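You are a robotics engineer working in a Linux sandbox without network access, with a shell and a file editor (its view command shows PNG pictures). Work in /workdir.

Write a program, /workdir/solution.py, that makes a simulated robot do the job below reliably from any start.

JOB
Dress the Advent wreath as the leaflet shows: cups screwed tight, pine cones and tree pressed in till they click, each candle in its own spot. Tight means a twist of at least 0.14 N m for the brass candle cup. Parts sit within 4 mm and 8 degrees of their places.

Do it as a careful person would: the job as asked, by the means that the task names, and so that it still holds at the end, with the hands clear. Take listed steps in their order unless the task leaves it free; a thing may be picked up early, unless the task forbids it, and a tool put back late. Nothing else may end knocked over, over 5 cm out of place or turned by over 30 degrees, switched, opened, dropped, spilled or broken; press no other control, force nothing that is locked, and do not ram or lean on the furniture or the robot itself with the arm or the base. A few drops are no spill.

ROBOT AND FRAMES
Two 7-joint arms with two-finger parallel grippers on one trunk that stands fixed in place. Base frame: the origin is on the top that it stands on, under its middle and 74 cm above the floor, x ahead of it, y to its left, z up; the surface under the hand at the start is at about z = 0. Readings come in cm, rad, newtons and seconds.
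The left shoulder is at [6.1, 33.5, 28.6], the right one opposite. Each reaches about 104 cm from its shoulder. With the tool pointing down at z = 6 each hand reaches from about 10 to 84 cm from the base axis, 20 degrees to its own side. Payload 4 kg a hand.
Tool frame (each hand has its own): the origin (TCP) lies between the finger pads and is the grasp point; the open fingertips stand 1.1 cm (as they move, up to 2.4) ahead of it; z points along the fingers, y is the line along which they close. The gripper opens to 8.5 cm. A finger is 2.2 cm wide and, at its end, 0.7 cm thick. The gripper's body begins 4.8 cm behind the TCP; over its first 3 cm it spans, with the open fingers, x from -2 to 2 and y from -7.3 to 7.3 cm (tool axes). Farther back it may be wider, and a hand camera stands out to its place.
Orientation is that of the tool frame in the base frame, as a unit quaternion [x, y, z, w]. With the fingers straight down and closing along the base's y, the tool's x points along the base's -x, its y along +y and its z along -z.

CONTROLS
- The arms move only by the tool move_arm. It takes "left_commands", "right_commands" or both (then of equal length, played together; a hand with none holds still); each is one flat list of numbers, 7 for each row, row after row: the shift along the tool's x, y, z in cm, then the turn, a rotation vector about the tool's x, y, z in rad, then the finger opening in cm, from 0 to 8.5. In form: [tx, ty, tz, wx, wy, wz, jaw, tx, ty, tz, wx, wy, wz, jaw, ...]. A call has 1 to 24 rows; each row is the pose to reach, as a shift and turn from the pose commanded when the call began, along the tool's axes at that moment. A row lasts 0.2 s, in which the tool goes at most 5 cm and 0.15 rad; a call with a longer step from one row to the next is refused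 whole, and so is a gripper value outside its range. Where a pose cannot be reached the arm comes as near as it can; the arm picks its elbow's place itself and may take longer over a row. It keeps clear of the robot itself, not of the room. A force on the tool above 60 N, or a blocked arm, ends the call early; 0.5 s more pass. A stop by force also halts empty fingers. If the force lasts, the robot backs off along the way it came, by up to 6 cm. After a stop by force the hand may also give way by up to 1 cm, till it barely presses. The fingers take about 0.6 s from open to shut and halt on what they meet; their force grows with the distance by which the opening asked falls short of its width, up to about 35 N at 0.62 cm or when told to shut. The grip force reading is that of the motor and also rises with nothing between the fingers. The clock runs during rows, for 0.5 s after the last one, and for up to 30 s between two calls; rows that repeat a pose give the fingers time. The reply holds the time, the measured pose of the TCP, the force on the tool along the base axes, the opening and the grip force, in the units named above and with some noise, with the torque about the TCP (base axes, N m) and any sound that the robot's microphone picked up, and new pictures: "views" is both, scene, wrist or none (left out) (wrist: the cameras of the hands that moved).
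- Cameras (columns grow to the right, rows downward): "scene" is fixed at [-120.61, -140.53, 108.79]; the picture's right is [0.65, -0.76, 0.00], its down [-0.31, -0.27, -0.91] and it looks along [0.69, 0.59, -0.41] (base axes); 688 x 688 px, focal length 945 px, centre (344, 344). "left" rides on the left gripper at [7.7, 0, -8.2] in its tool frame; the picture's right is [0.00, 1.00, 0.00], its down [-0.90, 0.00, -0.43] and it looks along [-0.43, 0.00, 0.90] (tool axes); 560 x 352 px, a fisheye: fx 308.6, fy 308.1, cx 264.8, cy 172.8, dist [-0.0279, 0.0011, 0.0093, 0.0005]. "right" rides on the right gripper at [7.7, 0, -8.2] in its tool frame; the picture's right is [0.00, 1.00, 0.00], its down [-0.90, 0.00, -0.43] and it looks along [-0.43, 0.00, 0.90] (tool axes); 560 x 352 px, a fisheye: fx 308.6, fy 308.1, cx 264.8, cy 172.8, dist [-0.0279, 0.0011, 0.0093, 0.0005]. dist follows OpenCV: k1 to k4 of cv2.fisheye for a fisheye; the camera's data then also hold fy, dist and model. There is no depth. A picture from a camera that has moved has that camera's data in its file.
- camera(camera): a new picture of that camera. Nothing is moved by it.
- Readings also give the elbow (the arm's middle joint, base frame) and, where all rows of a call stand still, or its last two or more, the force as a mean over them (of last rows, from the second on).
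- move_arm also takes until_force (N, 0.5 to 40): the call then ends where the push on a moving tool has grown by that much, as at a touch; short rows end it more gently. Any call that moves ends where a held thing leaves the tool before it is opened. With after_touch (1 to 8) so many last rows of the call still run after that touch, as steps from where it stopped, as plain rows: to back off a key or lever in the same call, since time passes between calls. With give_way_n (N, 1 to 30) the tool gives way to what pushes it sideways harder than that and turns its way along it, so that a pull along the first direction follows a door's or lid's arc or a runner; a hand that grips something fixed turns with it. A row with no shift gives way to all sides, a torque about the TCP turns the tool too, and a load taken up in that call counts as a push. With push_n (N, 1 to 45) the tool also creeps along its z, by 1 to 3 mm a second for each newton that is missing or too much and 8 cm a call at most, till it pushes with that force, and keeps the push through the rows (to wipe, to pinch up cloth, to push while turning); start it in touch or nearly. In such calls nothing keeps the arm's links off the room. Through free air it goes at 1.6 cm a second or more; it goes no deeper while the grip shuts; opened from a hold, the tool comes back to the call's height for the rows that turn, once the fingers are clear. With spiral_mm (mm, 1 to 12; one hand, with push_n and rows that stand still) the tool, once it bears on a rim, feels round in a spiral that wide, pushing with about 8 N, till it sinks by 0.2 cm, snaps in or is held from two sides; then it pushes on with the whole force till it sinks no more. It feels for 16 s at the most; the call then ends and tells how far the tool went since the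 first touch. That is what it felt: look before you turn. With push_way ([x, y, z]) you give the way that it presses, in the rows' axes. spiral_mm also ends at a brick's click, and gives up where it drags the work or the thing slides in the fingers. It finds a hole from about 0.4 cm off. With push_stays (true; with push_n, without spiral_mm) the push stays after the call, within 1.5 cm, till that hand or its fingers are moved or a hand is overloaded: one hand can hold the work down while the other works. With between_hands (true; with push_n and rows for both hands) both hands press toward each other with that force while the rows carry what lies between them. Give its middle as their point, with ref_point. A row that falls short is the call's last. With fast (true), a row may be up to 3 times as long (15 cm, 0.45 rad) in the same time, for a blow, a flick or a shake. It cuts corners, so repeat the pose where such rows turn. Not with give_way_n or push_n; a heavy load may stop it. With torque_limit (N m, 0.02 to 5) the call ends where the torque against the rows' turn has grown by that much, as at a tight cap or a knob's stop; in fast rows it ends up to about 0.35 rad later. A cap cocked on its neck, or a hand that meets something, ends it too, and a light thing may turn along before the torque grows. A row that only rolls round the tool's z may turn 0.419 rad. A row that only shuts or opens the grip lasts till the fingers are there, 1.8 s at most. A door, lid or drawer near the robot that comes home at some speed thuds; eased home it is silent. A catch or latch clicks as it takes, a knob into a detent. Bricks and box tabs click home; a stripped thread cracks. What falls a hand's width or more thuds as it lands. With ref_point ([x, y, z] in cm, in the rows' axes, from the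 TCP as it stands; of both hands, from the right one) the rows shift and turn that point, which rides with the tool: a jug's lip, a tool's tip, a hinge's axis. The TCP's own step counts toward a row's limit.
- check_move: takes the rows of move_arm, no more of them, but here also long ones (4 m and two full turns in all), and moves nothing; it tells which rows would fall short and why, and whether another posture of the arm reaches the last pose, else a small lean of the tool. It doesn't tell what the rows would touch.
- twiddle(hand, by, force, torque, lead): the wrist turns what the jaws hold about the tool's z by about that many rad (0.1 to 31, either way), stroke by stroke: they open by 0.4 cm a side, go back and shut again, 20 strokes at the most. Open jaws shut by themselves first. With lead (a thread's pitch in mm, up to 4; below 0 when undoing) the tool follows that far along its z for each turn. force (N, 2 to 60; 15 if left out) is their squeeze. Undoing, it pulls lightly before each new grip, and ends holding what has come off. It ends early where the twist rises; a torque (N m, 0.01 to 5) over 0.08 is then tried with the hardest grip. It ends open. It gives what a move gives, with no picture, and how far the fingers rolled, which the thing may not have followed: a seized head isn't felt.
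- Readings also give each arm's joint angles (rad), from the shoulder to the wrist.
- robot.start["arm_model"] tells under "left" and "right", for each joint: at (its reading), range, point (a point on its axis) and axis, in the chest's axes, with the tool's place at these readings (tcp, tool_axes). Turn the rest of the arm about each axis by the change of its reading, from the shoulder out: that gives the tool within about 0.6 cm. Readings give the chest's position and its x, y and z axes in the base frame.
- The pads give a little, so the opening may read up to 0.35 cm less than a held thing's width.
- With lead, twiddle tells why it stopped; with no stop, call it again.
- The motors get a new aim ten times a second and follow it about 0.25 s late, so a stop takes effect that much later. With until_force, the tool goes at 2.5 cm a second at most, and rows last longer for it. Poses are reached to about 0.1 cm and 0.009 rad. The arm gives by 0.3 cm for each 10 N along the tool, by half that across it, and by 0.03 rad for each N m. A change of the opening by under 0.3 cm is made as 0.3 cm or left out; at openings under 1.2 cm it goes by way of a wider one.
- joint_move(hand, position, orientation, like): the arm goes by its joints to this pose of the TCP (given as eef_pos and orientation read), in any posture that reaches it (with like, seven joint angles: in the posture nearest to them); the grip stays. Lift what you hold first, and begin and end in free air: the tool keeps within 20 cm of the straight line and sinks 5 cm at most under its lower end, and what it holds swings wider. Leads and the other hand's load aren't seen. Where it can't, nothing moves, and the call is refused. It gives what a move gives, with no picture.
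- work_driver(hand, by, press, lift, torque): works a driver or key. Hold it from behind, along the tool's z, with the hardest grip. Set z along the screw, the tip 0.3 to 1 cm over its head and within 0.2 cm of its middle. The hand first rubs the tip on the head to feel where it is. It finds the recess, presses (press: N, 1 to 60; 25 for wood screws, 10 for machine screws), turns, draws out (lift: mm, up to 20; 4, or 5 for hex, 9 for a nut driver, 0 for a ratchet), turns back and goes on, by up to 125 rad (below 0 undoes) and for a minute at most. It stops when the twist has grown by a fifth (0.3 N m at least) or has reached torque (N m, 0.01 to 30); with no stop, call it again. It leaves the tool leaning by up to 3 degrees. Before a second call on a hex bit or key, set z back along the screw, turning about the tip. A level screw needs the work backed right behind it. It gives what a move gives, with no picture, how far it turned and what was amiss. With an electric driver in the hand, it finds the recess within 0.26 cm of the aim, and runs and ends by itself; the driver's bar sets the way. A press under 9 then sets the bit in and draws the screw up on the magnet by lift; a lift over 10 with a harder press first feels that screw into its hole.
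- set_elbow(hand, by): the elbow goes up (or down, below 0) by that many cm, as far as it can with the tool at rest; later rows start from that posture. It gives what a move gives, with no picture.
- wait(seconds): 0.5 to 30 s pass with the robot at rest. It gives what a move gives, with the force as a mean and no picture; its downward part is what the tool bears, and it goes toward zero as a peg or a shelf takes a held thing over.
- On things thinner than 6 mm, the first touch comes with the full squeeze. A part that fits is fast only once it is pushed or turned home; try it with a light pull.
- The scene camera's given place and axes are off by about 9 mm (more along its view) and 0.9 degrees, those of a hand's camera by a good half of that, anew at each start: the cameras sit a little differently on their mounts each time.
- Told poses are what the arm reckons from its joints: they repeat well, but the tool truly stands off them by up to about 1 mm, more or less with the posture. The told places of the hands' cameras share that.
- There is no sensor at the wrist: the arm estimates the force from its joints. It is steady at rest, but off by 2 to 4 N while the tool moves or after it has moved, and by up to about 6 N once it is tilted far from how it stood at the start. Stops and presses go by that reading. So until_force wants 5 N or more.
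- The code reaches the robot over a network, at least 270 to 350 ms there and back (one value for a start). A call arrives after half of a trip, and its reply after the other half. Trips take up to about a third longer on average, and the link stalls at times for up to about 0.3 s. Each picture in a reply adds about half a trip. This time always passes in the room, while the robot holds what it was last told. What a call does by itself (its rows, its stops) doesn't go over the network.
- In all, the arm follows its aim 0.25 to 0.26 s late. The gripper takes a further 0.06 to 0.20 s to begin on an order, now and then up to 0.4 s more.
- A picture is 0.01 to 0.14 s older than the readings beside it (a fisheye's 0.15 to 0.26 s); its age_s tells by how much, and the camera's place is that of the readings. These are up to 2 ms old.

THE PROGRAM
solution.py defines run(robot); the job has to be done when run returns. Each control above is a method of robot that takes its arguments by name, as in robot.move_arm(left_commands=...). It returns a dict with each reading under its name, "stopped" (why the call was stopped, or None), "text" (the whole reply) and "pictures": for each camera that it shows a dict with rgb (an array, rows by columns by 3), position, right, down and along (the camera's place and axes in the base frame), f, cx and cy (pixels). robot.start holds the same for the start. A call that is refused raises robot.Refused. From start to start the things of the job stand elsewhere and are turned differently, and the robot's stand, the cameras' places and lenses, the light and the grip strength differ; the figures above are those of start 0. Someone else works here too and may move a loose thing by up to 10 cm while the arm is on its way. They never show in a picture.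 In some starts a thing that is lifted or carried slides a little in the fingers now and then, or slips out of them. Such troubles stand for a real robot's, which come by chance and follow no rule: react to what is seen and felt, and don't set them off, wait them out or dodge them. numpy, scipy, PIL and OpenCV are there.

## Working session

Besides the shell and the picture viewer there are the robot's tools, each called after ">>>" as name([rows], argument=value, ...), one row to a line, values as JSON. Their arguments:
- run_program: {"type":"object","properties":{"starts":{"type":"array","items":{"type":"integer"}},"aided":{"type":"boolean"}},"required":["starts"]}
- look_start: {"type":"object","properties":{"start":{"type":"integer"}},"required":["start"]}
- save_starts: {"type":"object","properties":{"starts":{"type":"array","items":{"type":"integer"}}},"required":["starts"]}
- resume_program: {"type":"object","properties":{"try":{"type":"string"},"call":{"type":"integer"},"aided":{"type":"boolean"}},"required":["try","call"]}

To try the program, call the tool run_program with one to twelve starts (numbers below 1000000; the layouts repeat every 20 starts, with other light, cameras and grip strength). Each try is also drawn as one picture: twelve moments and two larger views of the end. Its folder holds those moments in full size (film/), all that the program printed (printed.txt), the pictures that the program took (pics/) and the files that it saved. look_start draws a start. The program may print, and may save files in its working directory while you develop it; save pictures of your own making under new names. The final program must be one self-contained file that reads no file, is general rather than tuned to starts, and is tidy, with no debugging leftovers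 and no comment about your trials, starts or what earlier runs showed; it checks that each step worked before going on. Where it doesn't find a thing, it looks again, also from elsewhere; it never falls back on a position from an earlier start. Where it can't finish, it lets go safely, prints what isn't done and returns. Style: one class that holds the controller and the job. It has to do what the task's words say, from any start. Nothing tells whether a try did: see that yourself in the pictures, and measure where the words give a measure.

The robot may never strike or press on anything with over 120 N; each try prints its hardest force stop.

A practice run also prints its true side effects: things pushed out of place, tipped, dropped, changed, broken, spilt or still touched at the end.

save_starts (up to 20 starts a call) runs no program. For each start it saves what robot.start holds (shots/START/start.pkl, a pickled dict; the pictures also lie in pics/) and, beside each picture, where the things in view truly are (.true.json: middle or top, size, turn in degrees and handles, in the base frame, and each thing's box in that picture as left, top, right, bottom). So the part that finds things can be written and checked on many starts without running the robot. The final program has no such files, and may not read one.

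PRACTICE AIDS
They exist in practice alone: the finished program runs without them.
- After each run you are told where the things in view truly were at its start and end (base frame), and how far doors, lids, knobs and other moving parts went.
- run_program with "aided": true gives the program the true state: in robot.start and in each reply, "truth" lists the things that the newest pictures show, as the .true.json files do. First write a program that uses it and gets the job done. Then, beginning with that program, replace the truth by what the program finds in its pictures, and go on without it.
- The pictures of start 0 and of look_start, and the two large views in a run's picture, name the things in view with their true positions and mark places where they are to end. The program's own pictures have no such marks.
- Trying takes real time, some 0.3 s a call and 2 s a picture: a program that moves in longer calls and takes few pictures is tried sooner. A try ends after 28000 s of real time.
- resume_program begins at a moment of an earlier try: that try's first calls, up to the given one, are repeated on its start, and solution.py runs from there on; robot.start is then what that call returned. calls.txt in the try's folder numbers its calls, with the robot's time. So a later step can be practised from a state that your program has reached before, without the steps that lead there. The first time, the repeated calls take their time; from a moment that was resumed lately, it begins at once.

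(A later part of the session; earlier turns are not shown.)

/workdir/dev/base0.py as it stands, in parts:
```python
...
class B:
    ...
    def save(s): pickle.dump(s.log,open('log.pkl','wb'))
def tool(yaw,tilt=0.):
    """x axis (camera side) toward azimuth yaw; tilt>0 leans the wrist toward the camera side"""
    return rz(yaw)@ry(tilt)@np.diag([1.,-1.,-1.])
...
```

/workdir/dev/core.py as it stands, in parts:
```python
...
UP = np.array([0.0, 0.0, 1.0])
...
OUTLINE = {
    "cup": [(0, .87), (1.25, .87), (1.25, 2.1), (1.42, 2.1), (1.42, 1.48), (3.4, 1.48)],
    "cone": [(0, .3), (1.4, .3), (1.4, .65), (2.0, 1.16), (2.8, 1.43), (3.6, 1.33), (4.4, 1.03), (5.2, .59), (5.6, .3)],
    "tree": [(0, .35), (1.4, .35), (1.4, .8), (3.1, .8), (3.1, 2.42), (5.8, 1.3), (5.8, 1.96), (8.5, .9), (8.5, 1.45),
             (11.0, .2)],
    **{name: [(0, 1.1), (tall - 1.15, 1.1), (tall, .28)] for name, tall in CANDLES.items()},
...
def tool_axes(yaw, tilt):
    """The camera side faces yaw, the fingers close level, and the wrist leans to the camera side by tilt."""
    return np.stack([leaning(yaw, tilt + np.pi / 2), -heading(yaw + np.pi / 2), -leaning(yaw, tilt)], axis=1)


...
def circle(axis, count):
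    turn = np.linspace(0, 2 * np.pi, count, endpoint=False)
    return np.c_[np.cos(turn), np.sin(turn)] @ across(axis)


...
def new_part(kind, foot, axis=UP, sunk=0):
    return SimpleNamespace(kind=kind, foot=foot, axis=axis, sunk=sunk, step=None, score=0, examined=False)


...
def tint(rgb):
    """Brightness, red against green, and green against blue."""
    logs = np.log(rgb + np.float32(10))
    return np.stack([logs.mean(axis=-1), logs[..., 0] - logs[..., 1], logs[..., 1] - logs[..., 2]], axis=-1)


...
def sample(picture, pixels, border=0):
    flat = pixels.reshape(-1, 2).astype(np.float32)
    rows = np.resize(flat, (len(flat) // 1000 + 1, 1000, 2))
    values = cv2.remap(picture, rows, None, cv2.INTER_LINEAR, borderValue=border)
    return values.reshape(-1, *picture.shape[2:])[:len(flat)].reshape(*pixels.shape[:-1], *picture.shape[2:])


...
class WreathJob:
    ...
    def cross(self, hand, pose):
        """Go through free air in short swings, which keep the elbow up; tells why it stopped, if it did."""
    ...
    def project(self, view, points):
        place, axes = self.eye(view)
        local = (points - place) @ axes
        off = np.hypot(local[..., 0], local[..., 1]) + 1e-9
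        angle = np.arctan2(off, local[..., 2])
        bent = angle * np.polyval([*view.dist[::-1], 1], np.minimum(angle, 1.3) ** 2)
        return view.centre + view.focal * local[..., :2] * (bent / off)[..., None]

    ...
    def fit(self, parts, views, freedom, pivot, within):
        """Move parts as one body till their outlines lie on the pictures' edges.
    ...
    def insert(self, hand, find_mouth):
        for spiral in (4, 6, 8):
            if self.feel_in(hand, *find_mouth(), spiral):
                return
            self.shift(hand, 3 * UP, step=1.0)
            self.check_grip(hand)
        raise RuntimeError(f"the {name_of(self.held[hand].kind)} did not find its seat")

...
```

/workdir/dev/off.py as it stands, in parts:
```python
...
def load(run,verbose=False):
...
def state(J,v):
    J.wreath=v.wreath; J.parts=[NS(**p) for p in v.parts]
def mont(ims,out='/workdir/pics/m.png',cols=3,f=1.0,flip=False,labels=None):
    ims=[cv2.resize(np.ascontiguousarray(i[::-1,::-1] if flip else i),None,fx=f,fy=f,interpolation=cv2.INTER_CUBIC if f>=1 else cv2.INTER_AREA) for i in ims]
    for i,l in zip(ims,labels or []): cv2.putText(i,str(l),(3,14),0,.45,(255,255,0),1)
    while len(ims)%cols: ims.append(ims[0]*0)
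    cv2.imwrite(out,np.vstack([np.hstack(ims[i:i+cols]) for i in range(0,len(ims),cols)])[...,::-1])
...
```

View /workdir/pics/m.png

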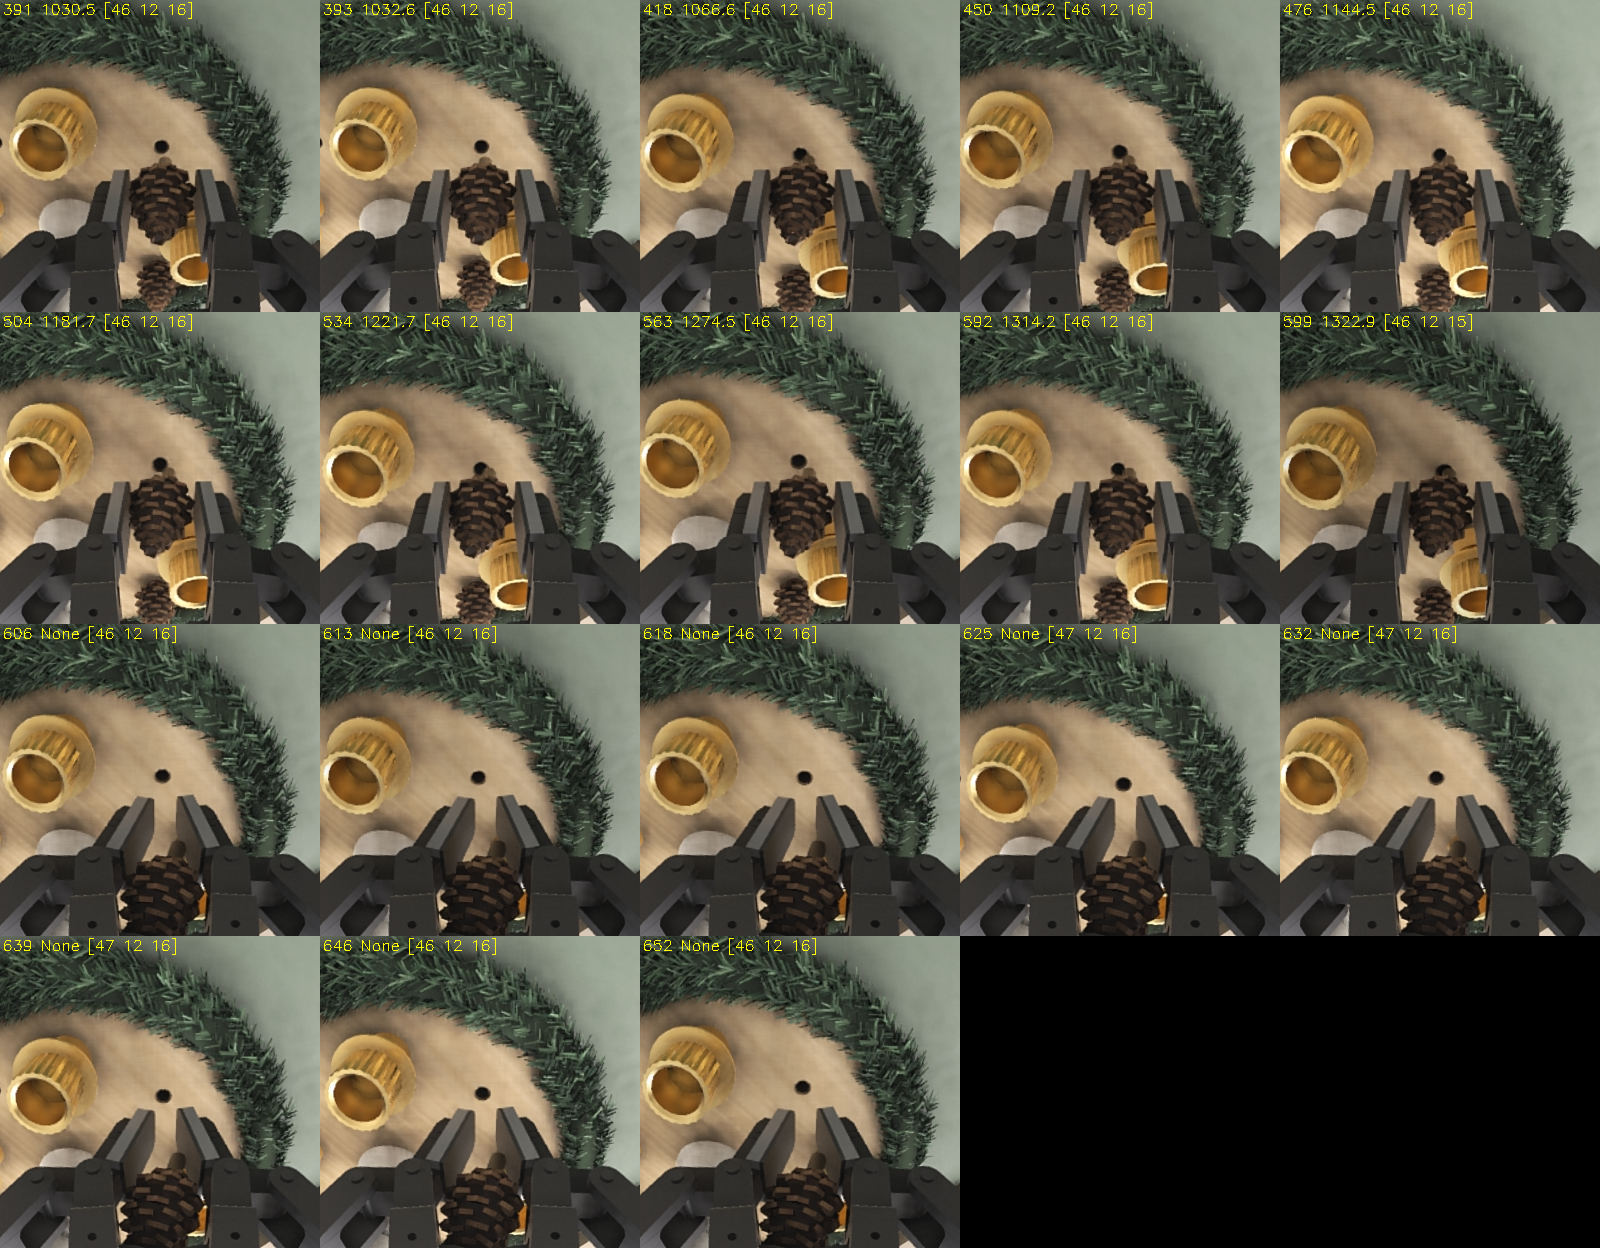

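```bash
cd /workdir; cat > /tmp/k5.py <<'E'
import sys,re; sys.path.insert(0,'/workdir/dev')
from off import *
D=pickle.load(open('/tmp/pegs.pkl','rb')); J,_=load('029_start300')
def peg(v,ih,kind,R=None,arc=1.3,prior=.25):
    place,axes=v.tool; foot=place+axes@ih[0]; r=R or OUTLINE[kind][0][1]
    level=np.array([np.cross(UP,axes[:,1]),axes[:,1]])
    turns=np.linspace(-arc,arc,15); out=np.c_[-np.cos(turns),np.sin(turns)]@level
    g=np.mgrid[-.4:.41:.02,-.4:.41:.02].reshape(2,-1).T; shifts=g@level
    light=tint(v.rgb)[...,0]
    inside,outside=(sample(light,J.project(v,foot+shifts[:,None]+(r+s)*out)) for s in (-.06,.06))
    step=np.clip(outside-inside,-.15,.3)
    score=(step.mean(axis=1)-.5*step.std(axis=1))*np.exp(-.5*(g**2).sum(axis=1)/prior**2/2)
    return g[score.argmax()],score.max(),foot+shifts[score.argmax()]
if __name__=='__main__':
  ims=[];L=[];R=[]
  for d in [d for d in D if d.kind=='cone' and d.mouth[2]>2]:
    J.mount=d.mount; v=d.v; place,axes=v.tool; ih=v.held[v.hand][1]
    yaw=np.arctan2(axes[0,1],-axes[1,1]); B=tool_axes(yaw,0); tilt=np.arctan2(-axes[2,0],-axes[2,2])
    a,sa,fa=peg(v,ih,'cone'); b,sb,fb=peg(d.prev,ih,'cone')
    end=((d.end+axes@ih[0] if d.spiral is not None else d.touch)-d.mouth)@B; t=(d.touch-d.mouth)@B
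    R.append(np.r_[a,sa,b,sb,t[:2],end[:2],-1 if d.spiral is None else d.spiral,tilt])
    if d.spiral and d.spiral>4 or np.hypot(*a)>.14:
        print(d.run,d.step[1],d.spiral,a,round(sa,2),b,round(sb,2),'touch',t[:2],'end',end[:2],'tilt',d.tilt,round(tilt,2))
        for w,f in ((v,fa),(d.prev,fb)):
            c=J.project(w,w.tool[0]+w.tool[1]@ih[0]); im=cv2.resize(cv2.getRectSubPix(w.rgb,(32,36),(float(c[0]),float(c[1]-4))),None,fx=5,fy=5,interpolation=cv2.INTER_CUBIC)
            for q in J.project(w,f+.3*circle(UP,16)): cv2.circle(im,tuple(np.round((q-c+(15.5,21.5))*5+2).astype(int)),1,(0,255,255),-1)
            ims.append(im); L.append(f'{d.run} {d.spiral}')
  R=np.array(R); np.save('/tmp/R.npy',R); print(len(R),np.median(R,0),R.std(0),np.percentile(R[:,2],[5,25,50]),np.percentile(R[:,5],[5,25,50]))
  ok=(R[:,2]>.08)&(R[:,5]>.08); print(ok.sum(),(R[ok,:2]-R[ok,3:5]).mean(0),(R[ok,:2]-R[ok,3:5]).std(0))
  mont(ims[:60],cols=10,labels=L)
  im=np.full((600,1200,3),255,np.uint8)
  for r in R:
    col=(0,160,0) if r[10]<0 else (255,0,0) if r[10]<6 else (0,0,255)
    for o,p in ((300,r[6:8]),(900,r[6:8]+r[:2])): cv2.circle(im,(int(o+p[1]*1000),int(300+p[0]*1000)),4,col,-1)
  for o in (300,900): cv2.circle(im,(o,300),100,(0,0,0)); cv2.circle(im,(o,300),2,(0,0,0))
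  cv2.imwrite('/workdir/pics/n.png',im)
E
python3 /tmp/k5.py
```

```text
300 90 3 [ 0.24 -0.14] 0.02 [-0.32  0.32] 0.01 touch [-0.03  0.05] end [-0.03 -0.03] tilt 3.0 -0.0
300 180 7 [-0.14  0.4 ] 0.02 [-0.16  0.4 ] 0.03 touch [-0.05 -0.05] end [ 0.01 -0.06] tilt 1.0 0.01
300 0 12 [-0.16  0.32] 0.08 [-0.1   0.28] 0.08 touch [0.03 0.01] end [-0.28  0.47] tilt 0.0 0.0
300 270 3 [-0.32  0.02] 0.14 [-0.3   0.06] 0.1 touch [-0.02 -0.05] end [-0.04  0.02] tilt 1.0 0.13
301 180 None [-0.4  0.4] 0.04 [-0.4   0.36] 0.05 touch [ 0.02 -0.04] end [ 0.02 -0.04] tilt 0.0 0.0
301 0 None [-0.22  0.12] 0.16 [-0.26  0.1 ] 0.13 touch [-0.  0.] end [-0.  0.] tilt 2.0 -0.0
301 270 None [-0.18  0.06] 0.18 [-0.18  0.16] 0.18 touch [0.06 0.03] end [0.06 0.03] tilt 1.0 -0.0
302 90 None [ 0.1  -0.14] 0.03 [ 0.06 -0.14] 0.01 touch [-0.  0.] end [-0.  0.] tilt 0.0 0.0
302 180 None [ 0.12 -0.1 ] 0.1 [-0.4  0.4] 0.0 touch [ 0.01 -0.04] end [ 0.01 -0.04] tilt 0.0 0.01
302 0 None [-0.4  -0.06] 0.03 [-0.4  -0.26] 0.04 touch [ 0.01 -0.06] end [ 0.01 -0.06] tilt 2.0 -0.0
303 0 None [-0.2  0.1] 0.13 [-0.22  0.04] 0.1 touch [ 0.04 -0.03] end [ 0.04 -0.03] tilt 2.0 0.01
304 90 6 [0.12 0.04] 0.13 [-0.3   0.34] 0.02 touch [ 0.08 -0.04] end [-0.04 -0.07] tilt 1.0 -0.0
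304 180 5 [-0.12  0.4 ] 0.05 [-0.16  0.4 ] 0.08 touch [ 0.07 -0.04] end [-0.05 -0.08] tilt 1.0 0.0
304 270 3 [0.04 0.2 ] 0.06 [0.12 0.04] 0.03 touch [ 0.02 -0.04] end [0.02 0.  ] tilt 1.0 0.13
305 90 3 [ 0.   -0.22] 0.07 [-0.4 -0.3] 0.03 touch [ 0.06 -0.04] end [-0.03 -0.07] tilt 2.0 0.0
305 180 4 [-0.4  -0.26] 0.04 [-0.34 -0.24] 0.06 touch [0.06 0.03] end [-0.02 -0.01] tilt 1.0 -0.0
305 0 None [-0.4   0.06] 0.03 [-0.4 -0.2] 0.02 touch [ 0.01 -0.04] end [ 0.01 -0.04] tilt 1.0 0.0
305 270 None [-0.4  0.1] 0.05 [-0.4   0.12] 0.04 touch [ 0.06 -0.07] end [ 0.06 -0.07] tilt 1.0 -0.01
311 90 None [ 0.2  -0.08] 0.16 [ 0.16 -0.12] 0.08 touch [0.03 0.01] end [0.03 0.01] tilt 0.0 -0.0
311 180 None [ 0.12 -0.1 ] 0.13 [-0.38 -0.32] 0.05 touch [-0.05  0.01] end [-0.05  0.01] tilt 1.0 0.01
311 270 None [-0.4   0.16] 0.04 [-0.4   0.06] 0.09 touch [ 0.03 -0.02] end [ 0.03 -0.02] tilt 1.0 -0.0
312 90 3 [ 0.18 -0.02] 0.06 [ 0.24 -0.08] 0.03 touch [ 0.03 -0.06] end [ 0.01 -0.06] tilt 1.0 -0.0
312 0 3 [-0.26  0.26] 0.12 [-0.24  0.28] 0.1 touch [-0.01 -0.02] end [-0.05 -0.05] tilt 1.0 -0.0
312 270 None [-0.26  0.26] 0.08 [-0.24  0.28] 0.1 touch [-0.01  0.02] end [-0.01  0.02] tilt 2.0 -0.01
314 90 4 [-0.24  0.18] 0.05 [-0.22  0.26] 0.05 touch [0.08 0.01] end [-0.01 -0.01] tilt 1.0 0.0
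314 180 None [-0.32  0.18] 0.03 [-0.16  0.4 ] 0.02 touch [ 0.01 -0.04] end [ 0.01 -0.04] tilt 1.0 0.01
314 0 4 [-0.4   0.26] 0.11 [-0.4   0.26] 0.1 touch [0.07 0.  ] end [-0.04 -0.  ] tilt 1.0 0.13
314 270 None [-0.24 -0.16] 0.09 [-0.18 -0.12] 0.13 touch [ 0.01 -0.02] end [ 0.01 -0.02] tilt 1.0 0.01
316 90 13 [0.18 0.  ] 0.07 [ 0.26 -0.04] 0.02 touch [ 0.05 -0.01] end [-0.05  0.25] tilt 0.0 -0.0
316 180 None [-0.4   0.22] 0.02 [-0.38  0.24] 0.03 touch [0.04 0.01] end [0.04 0.01] tilt 1.0 -0.0
316 0 None [-0.16  0.28] 0.09 [-0.24  0.32] 0.07 touch [0.   0.03] end [0.   0.03] tilt 2.0 0.0
317 180 4 [-0.38 -0.34] 0.05 [-0.32 -0.4 ] 0.07 touch [0.02 0.02] end [-0.05  0.05] tilt 0.0 0.0
317 0 None [-0.4  -0.32] 0.06 [-0.36 -0.32] 0.08 touch [0.04 0.01] end [0.04 0.01] tilt 1.0 -0.01
319 90 2 [0.4 0. ] 0.06 [ 0.28 -0.04] -0.01 touch [ 0.06 -0.02] end [0.06 0.02] tilt 1.0 -0.02
319 180 None [0.18 0.  ] 0.0 [-0.4  0.4] -0.01 touch [0.04 0.09] end [0.04 0.09] tilt 2.0 0.0
319 0 None [-0.36  0.08] 0.04 [-0.34  0.02] 0.06 touch [0.11 0.01] end [0.11 0.01] tilt 1.0 0.0
406 90 None [-0.34 -0.4 ] 0.07 [-0.38 -0.4 ] 0.06 touch [-0.03 -0.09] end [-0.03 -0.09] tilt 0.0 -0.0
406 270 8 [-0.38  0.02] 0.05 [-0.4  0.3] 0.03 touch [ 0.01 -0.04] end [-0.19  0.05] tilt 0.0 -0.0
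407 90 None [-0.18  0.36] 0.14 [-0.24  0.4 ] 0.06 touch [-0.  0.] end [-0.  0.] tilt 0.0 -0.0
407 180 4 [-0.18  0.4 ] 0.11 [-0.16  0.4 ] 0.05 touch [0.01 0.06] end [-0.05 -0.03] tilt 1.0 0.01
407 270 None [-0.38 -0.26] 0.06 [-0.38 -0.2 ] 0.06 touch [-0.06 -0.03] end [-0.06 -0.03] tilt 2.0 0.0
408 90 6 [-0.06 -0.36] 0.09 [-0.02 -0.34] 0.09 touch [ 0.04 -0.04] end [-0.04  0.19] tilt 5.0 -0.0
408 180 None [ 0.18 -0.08] 0.09 [-0.4   0.22] 0.04 touch [ 0.03 -0.01] end [ 0.03 -0.01] tilt 1.0 -0.0
408 0 4 [ 0.18 -0.2 ] 0.03 [0.34 0.38] 0.07 touch [-0.08  0.04] end [-0.03 -0.01] tilt 2.0 0.14
408 270 None [-0.16  0.28] 0.12 [-0.2   0.32] 0.1 touch [ 0.02 -0.01] end [ 0.02 -0.01] tilt 1.0 -0.0
409 90 None [ 0.12 -0.12] 0.08 [-0.4  -0.28] 0.03 touch [0.05 0.01] end [0.05 0.01] tilt 1.0 0.0
409 180 3 [-0.4  -0.28] 0.06 [-0.4  -0.32] 0.06 touch [-0.02  0.01] end [0.01 0.03] tilt 0.0 -0.0
409 0 None [-0.16 -0.26] 0.14 [-0.18 -0.24] 0.14 touch [-0.06  0.02] end [-0.06  0.02] tilt 2.0 0.01
409 270 3 [-0.16 -0.24] 0.16 [-0.22 -0.22] 0.16 touch [-0.01 -0.08] end [-0.1  -0.09] tilt 3.0 0.01
410 90 3 [ 0.1  -0.14] 0.16 [ 0.12 -0.1 ] 0.08 touch [ 0.04 -0.01] end [ 0. -0.] tilt 0.0 -0.01
410 180 2 [-0.02 -0.16] 0.14 [-0.06 -0.16] 0.08 touch [ 0.08 -0.01] end [ 0.01 -0.04] tilt 1.0 0.0
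410 0 None [-0.34 -0.14] 0.11 [-0.3  -0.14] 0.15 touch [ 0.04 -0.01] end [ 0.04 -0.01] tilt 1.0 0.0
410 270 None [-0.26 -0.24] 0.12 [-0.32 -0.22] 0.11 touch [ 0.05 -0.08] end [ 0.05 -0.08] tilt 2.0 -0.01
413 90 None [-0.4  -0.36] 0.03 [-0.4  0.3] 0.01 touch [0.03 0.03] end [0.03 0.03] tilt 0.0 -0.01
413 180 None [-0.4   0.32] 0.03 [-0.4  0.3] 0.02 touch [ 0.02 -0.01] end [ 0.02 -0.01] tilt 1.0 0.0
413 0 4 [-0.4 -0.1] 0.09 [-0.4  -0.08] 0.06 touch [-0.01  0.  ] end [-0.03 -0.01] tilt 0.0 -0.0
413 270 5 [-0.4  -0.04] 0.06 [0.26 0.  ] 0.02 touch [-0.02 -0.02] end [-0.05 -0.02] tilt 1.0 0.0
415 90 None [-0.34 -0.26] 0.06 [-0.4   0.18] 0.05 touch [-0.01  0.14] end [-0.01  0.14] tilt 4.0 -0.0
415 180 None [-0.26  0.28] 0.06 [-0.4   0.08] 0.1 touch [-0.04 -0.01] end [-0.04 -0.01] tilt 0.0 0.0
415 0 4 [-0.18  0.08] 0.04 [-0.38  0.22] 0.02 touch [0.07 0.  ] end [0.11 0.01] tilt 1.0 0.26
415 270 None [-0.3  -0.08] 0.13 [-0.34 -0.04] 0.12 touch [ 0.01 -0.03] end [ 0.01 -0.03] tilt 1.0 0.01
418 90 None [-0.18  0.22] 0.16 [-0.24  0.2 ] 0.14 touch [ 0.05 -0.13] end [ 0.05 -0.13] tilt 0.0 -0.0
418 180 3 [0.16 0.02] 0.1 [-0.4   0.38] 0.02 touch [ 0.12 -0.04] end [0.06 0.02] tilt 2.0 -0.01
418 270 None [0.22 0.02] 0.04 [-0.4   0.34] 0.02 touch [ 0.13 -0.03] end [ 0.13 -0.03] tilt 1.0 -0.01
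419 270 3 [0.28 0.16] 0.02 [-0.26 -0.4 ] 0.02 touch [-0.   -0.04] end [0.   0.01] tilt 1.0 0.27
424 90 4 [-0.34  0.22] 0.09 [-0.34  0.24] 0.08 touch [ 0.06 -0.  ] end [0.05 0.04] tilt 1.0 0.0
424 180 None [-0.24  0.26] 0.09 [-0.24  0.24] 0.08 touch [0.08 0.04] end [0.08 0.04] tilt 0.0 -0.01
424 270 None [ 0.16 -0.1 ] 0.04 [ 0.2  -0.04] 0.01 touch [0.09 0.06] end [0.09 0.06] tilt 0.0 0.13
431 180 None [-0.4 -0.3] 0.05 [-0.4  -0.32] 0.03 touch [-0.06 -0.06] end [-0.06 -0.06] tilt 1.0 0.0
431 0 None [0.2  0.04] 0.02 [0.4  0.24] 0.06 touch [-0.01 -0.02] end [-0.01 -0.02] tilt 1.0 0.14
431 270 3 [-0.38  0.28] 0.04 [-0.36  0.26] 0.05 touch [-0.05 -0.04] end [ 0.04 -0.06] tilt 0.0 -0.0
437 90 None [-0.08 -0.14] 0.05 [-0.1 -0.2] 0.02 touch [0.   0.01] end [0.   0.01] tilt 0.0 -0.01
437 180 None [-0.4  -0.32] 0.05 [-0.4  -0.34] 0.01 touch [0.02 0.03] end [0.02 0.03] tilt 1.0 -0.01
437 0 None [-0.4  -0.36] 0.04 [-0.4  -0.32] 0.03 touch [0.02 0.01] end [0.02 0.01] tilt 0.0 -0.0
437 270 None [-0.4   0.06] 0.09 [0.14 0.2 ] 0.0 touch [0.01 0.01] end [0.01 0.01] tilt 0.0 0.13
500 90 None [-0.28  0.24] 0.14 [-0.3   0.26] 0.14 touch [ 0.01 -0.04] end [ 0.01 -0.04] tilt 1.0 0.0
500 180 3 [ 0.22 -0.02] 0.05 [-0.3  0.4] 0.02 touch [-0.04 -0.01] end [-0.03 -0.02] tilt 0.0 0.0
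500 0 3 [-0.24  0.3 ] 0.12 [-0.24  0.28] 0.11 touch [0.02 0.01] end [-0.02 -0.05] tilt 0.0 0.01
502 90 None [-0.04 -0.14] 0.06 [ 0.   -0.12] 0.02 touch [0.02 0.01] end [0.02 0.01] tilt 0.0 0.0
502 180 None [0.26 0.06] 0.05 [-0.04 -0.28] 0.02 touch [ 0.04 -0.08] end [ 0.04 -0.08] tilt 0.0 0.01
502 0 None [-0.26  0.4 ] 0.05 [-0.24  0.4 ] 0.05 touch [ 0.05 -0.09] end [ 0.05 -0.09] tilt 1.0 0.0
505 90 None [ 0.12 -0.08] 0.13 [ 0.1  -0.16] 0.04 touch [-0.02  0.02] end [-0.02  0.02] tilt 0.0 0.0
505 180 3 [-0.32  0.14] 0.07 [-0.26  0.1 ] 0.1 touch [-0.03  0.03] end [-0.03  0.03] tilt 0.0 0.0
505 0 5 [-0.4  -0.04] 0.11 [-0.4  0. ] 0.09 touch [0.06 0.03] end [-0.05  0.09] tilt 3.0 0.01
507 90 None [-0.38 -0.08] 0.12 [-0.36 -0.08] 0.12 touch [0.   0.01] end [0.   0.01] tilt 1.0 0.0
507 180 3 [0.18 0.04] 0.07 [-0.34  0.26] 0.01 touch [ 0.02 -0.08] end [-0.08 -0.02] tilt 0.0 0.0
507 0 None [-0.28  0.32] 0.1 [-0.26  0.3 ] 0.07 touch [ 0.02 -0.04] end [ 0.02 -0.04] tilt 0.0 0.0
511 270 None [-0.36  0.24] 0.05 [-0.4   0.28] 0.04 touch [0.04 0.01] end [0.04 0.01] tilt 0.0 -0.0
512 90 5 [-0.06  0.12] 0.09 [ 0.22 -0.02] 0.02 touch [0.02 0.03] end [-0.01 -0.03] tilt 1.0 0.0
512 180 3 [ 0.12 -0.08] 0.04 [-0.26  0.4 ] 0.04 touch [0.01 0.03] end [-0.04 -0.07] tilt 1.0 -0.0
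512 0 None [-0.38  0.26] 0.08 [-0.38  0.34] 0.09 touch [ 0.04 -0.06] end [ 0.04 -0.06] tilt 1.0 0.0
512 270 None [ 0.2  -0.08] 0.03 [ 0.16 -0.02] 0.02 touch [0.06 0.01] end [0.06 0.01] tilt 1.0 0.0
514 90 3 [ 0.18 -0.08] 0.04 [-0.04 -0.26] 0.01 touch [0.02 0.  ] end [-0.    0.02] tilt 1.0 -0.01
514 180 None [-0.2  -0.26] 0.02 [0.14 0.14] 0.02 touch [-0.04 -0.14] end [-0.04 -0.14] tilt 4.0 0.01
514 0 3 [-0.3  0. ] 0.1 [-0.3  -0.02] 0.15 touch [ 0.02 -0.04] end [-0.   -0.03] tilt 1.0 -0.0
514 270 None [0.28 0.04] 0.04 [0.32 0.12] 0.0 touch [-0.01 -0.04] end [-0.01 -0.04] tilt 1.0 0.12
516 180 None [-0.3  -0.22] 0.14 [-0.28 -0.24] 0.13 touch [0.04 0.  ] end [0.04 0.  ] tilt 1.0 -0.0
516 0 None [-0.4  0.1] 0.1 [-0.4   0.14] 0.08 touch [ 0.04 -0.03] end [ 0.04 -0.03] tilt 1.0 -0.01
516 270 None [0.12 0.1 ] 0.04 [0.08 0.06] 0.04 touch [0.05 0.01] end [0.05 0.01] tilt 1.0 0.14
517 90 4 [0.2 0. ] 0.04 [ 0.32 -0.06] 0.02 touch [-0.01 -0.04] end [-0.06  0.  ] tilt 0.0 0.0
517 180 13 [0.02 0.04] 0.08 [-0.4 -0.4] 0.03 touch [ 0.06 -0.04] end [-0.45  0.21] tilt 1.0 -0.0
517 0 None [-0.4 -0.4] 0.04 [-0.4 -0.4] 0.03 touch [ 0.01 -0.01] end [ 0.01 -0.01] tilt 1.0 0.0
517 270 5 [-0.4   0.26] 0.1 [-0.34  0.26] 0.13 touch [-0.02 -0.07] end [-0.1   0.03] tilt 0.0 0.0
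518 90 None [-0.34  0.06] 0.14 [-0.26  0.12] 0.19 touch [-0.04 -0.05] end [-0.04 -0.05] tilt 1.0 0.01
518 180 4 [-0.4   0.28] 0.03 [-0.4   0.24] 0.02 touch [-0.03  0.01] end [0.05 0.06] tilt 2.0 0.0
518 0 3 [-0.2  -0.12] 0.18 [-0.16 -0.1 ] 0.17 touch [0.07 0.  ] end [ 0.03 -0.05] tilt 1.0 -0.0
518 270 None [-0.14  0.16] 0.11 [-0.16  0.18] 0.07 touch [-0.   -0.01] end [-0.   -0.01] tilt 1.0 -0.0
135 [-0.14  0.    0.07 -0.24  0.04  0.05  0.02 -0.01  0.01 -0.01 -1.    0.  ] [0.22 0.19 0.05 0.22 0.24 0.04 0.04 0.04 0.07 0.07 2.94 0.09] [0.02 0.04 0.07] [0.01 0.02 0.05]
36 [0.01 0.  ] [0.07 0.08]
```

View /workdir/pics/m.png

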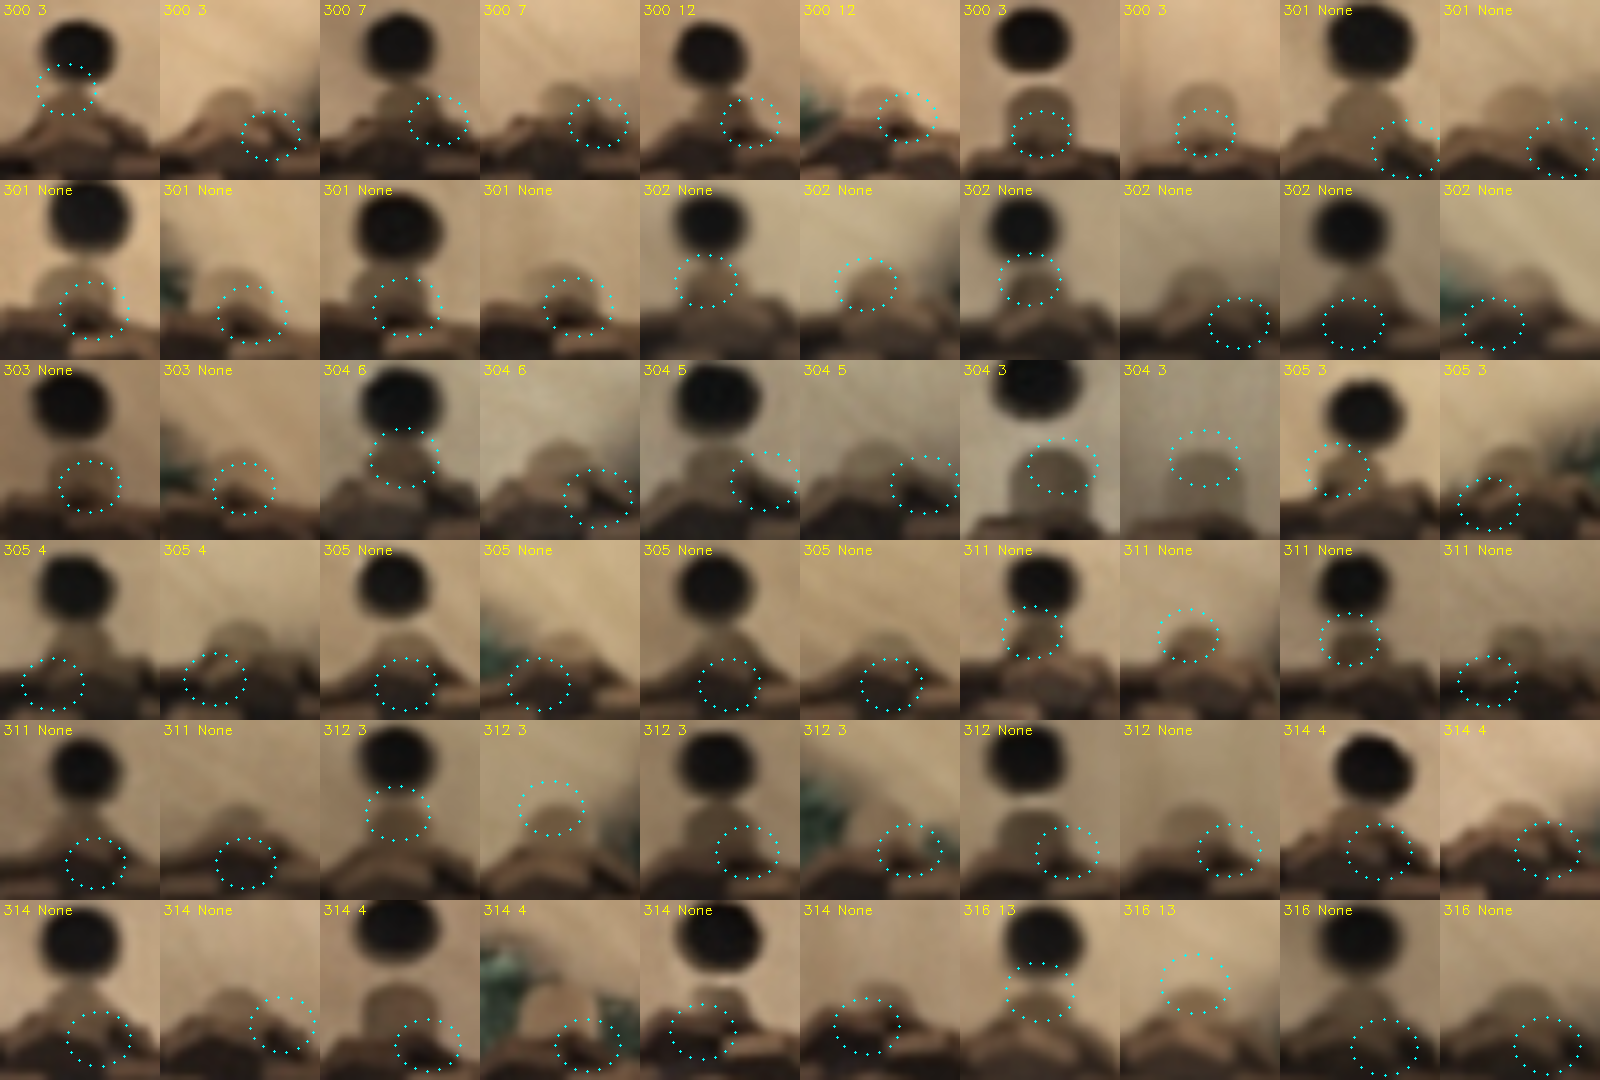

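View /workdir/pics/n.png

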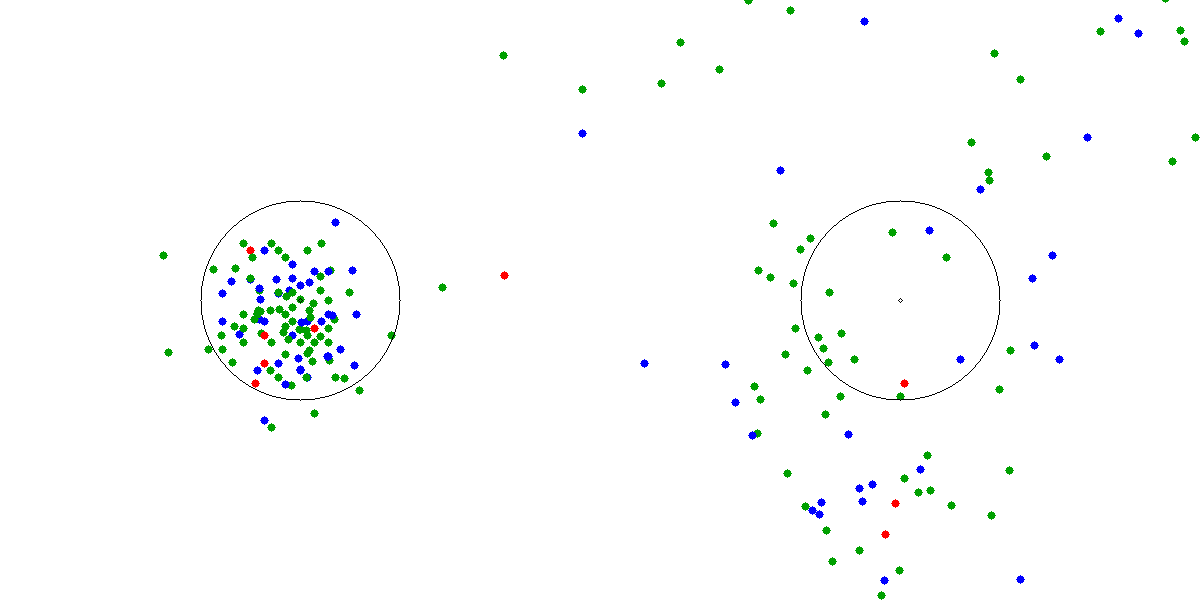

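```bash
cd /workdir && cat > /tmp/k6.py <<'E'
import sys,re; sys.path.insert(0,'/workdir/dev')
from off import *
from multiprocessing import Pool
D=pickle.load(open('/tmp/pegs.pkl','rb')); J,_=load('029_start300')
D=[d for d in D if d.kind=='cone' and d.mouth[2]>2]
def est(v,ih,rot,sh):
    place,axes=v.tool; state(J,v); p=new_part('cone',place+axes@ih[0],axes@ih[1]); b=p.foot
    closing,aside=axes[:,1],np.cross(axes[:,1],UP)
    fr=[np.r_[.4*UP,0,0,0],np.r_[.1*aside,0,0,0],np.r_[sh*closing,0,0,0],np.r_[0,0,0,.05*closing],np.r_[0,0,0,rot*aside]]
    J.fit([p],[v],fr,p.foot+3.1*p.axis,.35); return (p.foot-b)@axes
def one(i):
    d=D[i]; J.mount=d.mount; J.table=d.table; v=d.v; place,axes=v.tool; ih=v.held[v.hand][1]
    yaw=np.arctan2(axes[0,1],-axes[1,1]); B=tool_axes(yaw,0)
    end=((d.end+axes@ih[0] if d.spiral is not None else d.touch)-d.mouth)@B
    return np.r_[end[:2],-1 if d.spiral is None else d.spiral,d.tilt,est(v,ih,.03,.04),est(d.prev,ih,.03,.04),est(v,ih,.06,.04),int(d.run)]
if __name__=='__main__':
    R=np.array(Pool(2).map(one,range(len(D)))); ok=R[:,2]<7
    print(R.mean(0),R.std(0))
    for k in (5,8,11): print(k,np.corrcoef(R[ok,1],R[ok,k])[0,1],np.polyfit(R[ok,k],R[ok,1],1))
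    print(np.corrcoef(R[:,5],R[:,8])[0,1],np.corrcoef(R[ok,0],R[ok,4])[0,1])
    print(R[(R[:,3]>2)|(R[:,2]>5)|(abs(R[:,5])>.12)])
E
python3 /tmp/k6.py
```

```text
[  0.    -0.     0.96   0.95   0.    -0.01  -0.01  -0.01  -0.01  -0.01   0.    -0.01  -0.01 405.24] [ 0.07  0.07  2.94  0.91  0.04  0.02  0.05  0.04  0.02  0.06  0.04  0.05  0.05 81.3 ]
5 -0.49119729542199914 [-0.89 -0.02]
8 -0.3038068381642117 [-0.6  -0.01]
11 -0.4781345336950968 [-0.46 -0.02]
0.7477469895589952 -0.3275605659842542
[[ -0.03  -0.03   3.     3.     0.03  -0.06  -0.02  -0.02  -0.07   0.01   0.02  -0.12  -0.02 300.  ]
 [  0.01  -0.06   7.     1.     0.05   0.01   0.05   0.02  -0.01   0.04   0.05   0.01   0.05 300.  ]
 [ -0.28   0.47  12.     0.     0.01  -0.01  -0.05  -0.    -0.03  -0.01   0.01  -0.03  -0.04 300.  ]
 [  0.07  -0.03  -1.     3.    -0.06   0.02  -0.1   -0.06   0.03  -0.08  -0.06   0.06  -0.11 302.  ]
 [ -0.04  -0.07   6.     1.     0.03  -0.03   0.01   0.01  -0.02   0.05   0.04  -0.04   0.02 304.  ]
 [ -0.05   0.25  13.     0.    -0.02  -0.02  -0.03  -0.07  -0.02   0.08  -0.02  -0.03  -0.04 316.  ]
 [ -0.01   0.05  -1.     3.    -0.01  -0.04   0.02   0.07  -0.03  -0.1   -0.02  -0.09   0.01 406.  ]
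 [ -0.19   0.05   8.     0.    -0.01  -0.01   0.02  -0.04   0.    -0.01  -0.02  -0.01   0.02 406.  ]
 [ -0.04   0.19   6.     5.     0.07  -0.09  -0.16   0.11  -0.07  -0.13   0.08  -0.17  -0.14 408.  ]
 [ -0.1   -0.09   3.     3.     0.1    0.05  -0.01   0.02   0.03  -0.06   0.1    0.11  -0.   409.  ]
 [ -0.01   0.14  -1.     4.    -0.03  -0.06  -0.    -0.    -0.03   0.06  -0.02  -0.14  -0.01 415.  ]
 [ -0.05   0.09   5.     3.     0.09  -0.09   0.09   0.02  -0.07   0.12   0.08  -0.15   0.1  505.  ]
 [ -0.04  -0.14  -1.     4.    -0.06   0.05  -0.06  -0.05   0.02  -0.07  -0.04   0.13  -0.07 514.  ]
 [ -0.45   0.21  13.     1.     0.06   0.02  -0.06  -0.01   0.01  -0.11   0.07   0.04  -0.06 517.  ]]
```

```bash
cd /workdir && cat > /tmp/k7.py <<'E'
import sys,re; sys.path.insert(0,'/workdir/dev')
from off import *
from multiprocessing import Pool
D=pickle.load(open('/tmp/pegs.pkl','rb')); J,_=load('029_start300')
D=[d for d in D if d.kind=='cone']
def est(v,ih,rot,sh):
    place,axes=v.tool; state(J,v); p=new_part('cone',place+axes@ih[0],axes@ih[1]); b=p.foot
    closing,aside=axes[:,1],np.cross(axes[:,1],UP)
    fr=[np.r_[.4*UP,0,0,0],np.r_[.1*aside,0,0,0],np.r_[sh*closing,0,0,0],np.r_[0,0,0,.05*closing],np.r_[0,0,0,rot*aside]]
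    J.fit([p],[v],fr,p.foot+3.1*p.axis,.35); return np.where((0,1,0),((p.foot-place)@axes,p.axis@axes),ih)
def one(i):
    d=D[i]; J.mount=d.mount; J.table=d.table; v=d.v; place,axes=v.tool; ih=np.array(v.held[v.hand][1])
    yaw=np.arctan2(axes[0,1],-axes[1,1]); B=tool_axes(yaw,0); tilt=np.arctan2(-axes[2,0],-axes[2,2])
    end=((d.end+axes@ih[0] if d.spiral is not None else d.touch)-d.mouth)@B; t=(d.touch-d.mouth)@B
    o=[]
    for rot in (.03,.045,.06):
        a=est(d.prev,ih,rot,.04) if d.mouth[2]>2 else ih
        o+=[(est(v,a,rot,.04)-ih)[0,1],(est(v,ih,rot,.04)-ih)[0,1]]
    return np.r_[t[1],end[1],-1 if d.spiral is None else d.spiral,d.tilt,tilt,o,int(d.run)]
if __name__=='__main__':
    R=np.array(Pool(2).map(one,range(len(D)))); up=abs(R[:,4])<.3; ok=(R[:,2]<7)&up
    print('none',R[ok,1].std())
    for k in range(5,11):
        e=R[:,k]; print(k,'resid',(R[ok,1]+e[ok]).std().round(3),'thr.07',(R[ok,1]+(e*(abs(e)>.07))[ok]).std().round(3),'untilted',e[up&(R[:,3]==0)].std().round(3),abs(e[up&(R[:,3]==0)]).max().round(3),'mean',e[up].mean().round(3))
    print(R[~up]); print(R[up&(abs(R[:,7])>.07)])
E
python3 /tmp/k7.py
```

```text
none 0.045219856682113826
5 resid 0.042 thr.07 0.042 untilted 0.021 0.054 mean -0.013
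6 resid 0.039 thr.07 0.042 untilted 0.012 0.03 mean -0.009
7 resid 0.047 thr.07 0.043 untilted 0.026 0.062 mean -0.015
8 resid 0.042 thr.07 0.038 untilted 0.015 0.032 mean -0.011
9 resid 0.05 thr.07 0.045 untilted 0.027 0.069 mean -0.016
10 resid 0.047 thr.07 0.043 untilted 0.017 0.035 mean -0.012
[[ -0.04  -0.1    4.     2.    -1.11  -0.05  -0.05  -0.05  -0.05  -0.02  -0.02 303.  ]
 [  0.05   0.03   4.     3.     0.6    0.03   0.03   0.03   0.03   0.04   0.04 500.  ]
 [  0.05   0.07   4.     1.    -1.22  -0.    -0.    -0.02  -0.02  -0.04  -0.04 502.  ]
 [  0.     0.    -1.     4.     0.91  -0.01  -0.01  -0.01  -0.01  -0.01  -0.01 507.  ]
 [  0.02   0.02  -1.     2.     0.78   0.01   0.01  -0.    -0.     0.01  -0.   511.  ]
 [  0.05   0.05  -1.     4.    -1.14   0.03   0.03   0.03   0.03   0.03   0.03 512.  ]
 [ -0.04  -0.25   9.     4.    -1.     0.01   0.01   0.02   0.02   0.05   0.05 514.  ]
 [ -0.01   0.36  10.     8.    -1.     0.02   0.02   0.04   0.04   0.06   0.06 514.  ]
 [ -0.01   0.25   5.     7.    -1.01  -0.01  -0.01   0.04   0.04   0.1    0.1  514.  ]
 [ -0.04   0.05   4.     3.    -1.14  -0.01  -0.01  -0.03  -0.03  -0.04  -0.04 516.  ]
 [  0.01   0.16   6.     4.    -1.15  -0.02  -0.02  -0.02  -0.02  -0.04  -0.04 517.  ]
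 [  0.05  -0.16   7.     4.    -1.15   0.03   0.03   0.03   0.03   0.04   0.04 518.  ]]
[[  0.05  -0.03   3.     3.    -0.    -0.1   -0.06  -0.13  -0.1   -0.14  -0.12 300.  ]
 [  0.     0.    -1.     2.    -0.    -0.07  -0.04  -0.1   -0.07  -0.1   -0.08 301.  ]
 [ -0.04  -0.08   5.     1.     0.    -0.06  -0.04  -0.09  -0.07  -0.09  -0.09 304.  ]
 [ -0.04  -0.07   3.     2.     0.    -0.05  -0.04  -0.07  -0.06  -0.09  -0.08 305.  ]
 [  0.02   0.02  -1.     2.    -0.01  -0.08  -0.06  -0.1   -0.08  -0.1   -0.1  312.  ]
 [  0.03   0.03  -1.     2.     0.    -0.08  -0.05  -0.1   -0.09  -0.11  -0.09 316.  ]
 [  0.04   0.04  -1.     1.    -0.    -0.07  -0.05  -0.08  -0.06  -0.09  -0.07 317.  ]
 [  0.09   0.09  -1.     2.     0.    -0.05  -0.05  -0.07  -0.07  -0.08  -0.09 319.  ]
 [  0.01   0.01  -1.     1.     0.    -0.07  -0.03  -0.08  -0.04  -0.08  -0.05 319.  ]
 [  0.05   0.05  -1.     3.    -0.    -0.05  -0.04  -0.08  -0.07  -0.1   -0.09 406.  ]
 [  0.06  -0.03   4.     1.     0.01  -0.08  -0.06  -0.09  -0.07  -0.1   -0.07 407.  ]
 [ -0.03  -0.03  -1.     2.     0.     0.06   0.05   0.1    0.1    0.12   0.12 407.  ]
 [ -0.04   0.19   6.     5.    -0.    -0.13  -0.09  -0.19  -0.14  -0.19  -0.17 408.  ]
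 [  0.04  -0.01   4.     2.     0.14  -0.08  -0.07  -0.1   -0.09  -0.11  -0.11 408.  ]
 [ -0.08  -0.09   3.     3.     0.01   0.07   0.05   0.11   0.1    0.14   0.11 409.  ]
 [  0.14   0.14  -1.     4.    -0.    -0.08  -0.06  -0.12  -0.11  -0.14  -0.14 415.  ]
 [  0.03   0.09   5.     3.     0.01  -0.14  -0.09  -0.18  -0.13  -0.19  -0.15 505.  ]
 [ -0.14  -0.14  -1.     4.     0.01   0.06   0.05   0.11   0.11   0.12   0.13 514.  ]
 [  0.01   0.06   4.     2.     0.    -0.06  -0.06  -0.09  -0.09  -0.11  -0.11 518.  ]]
```

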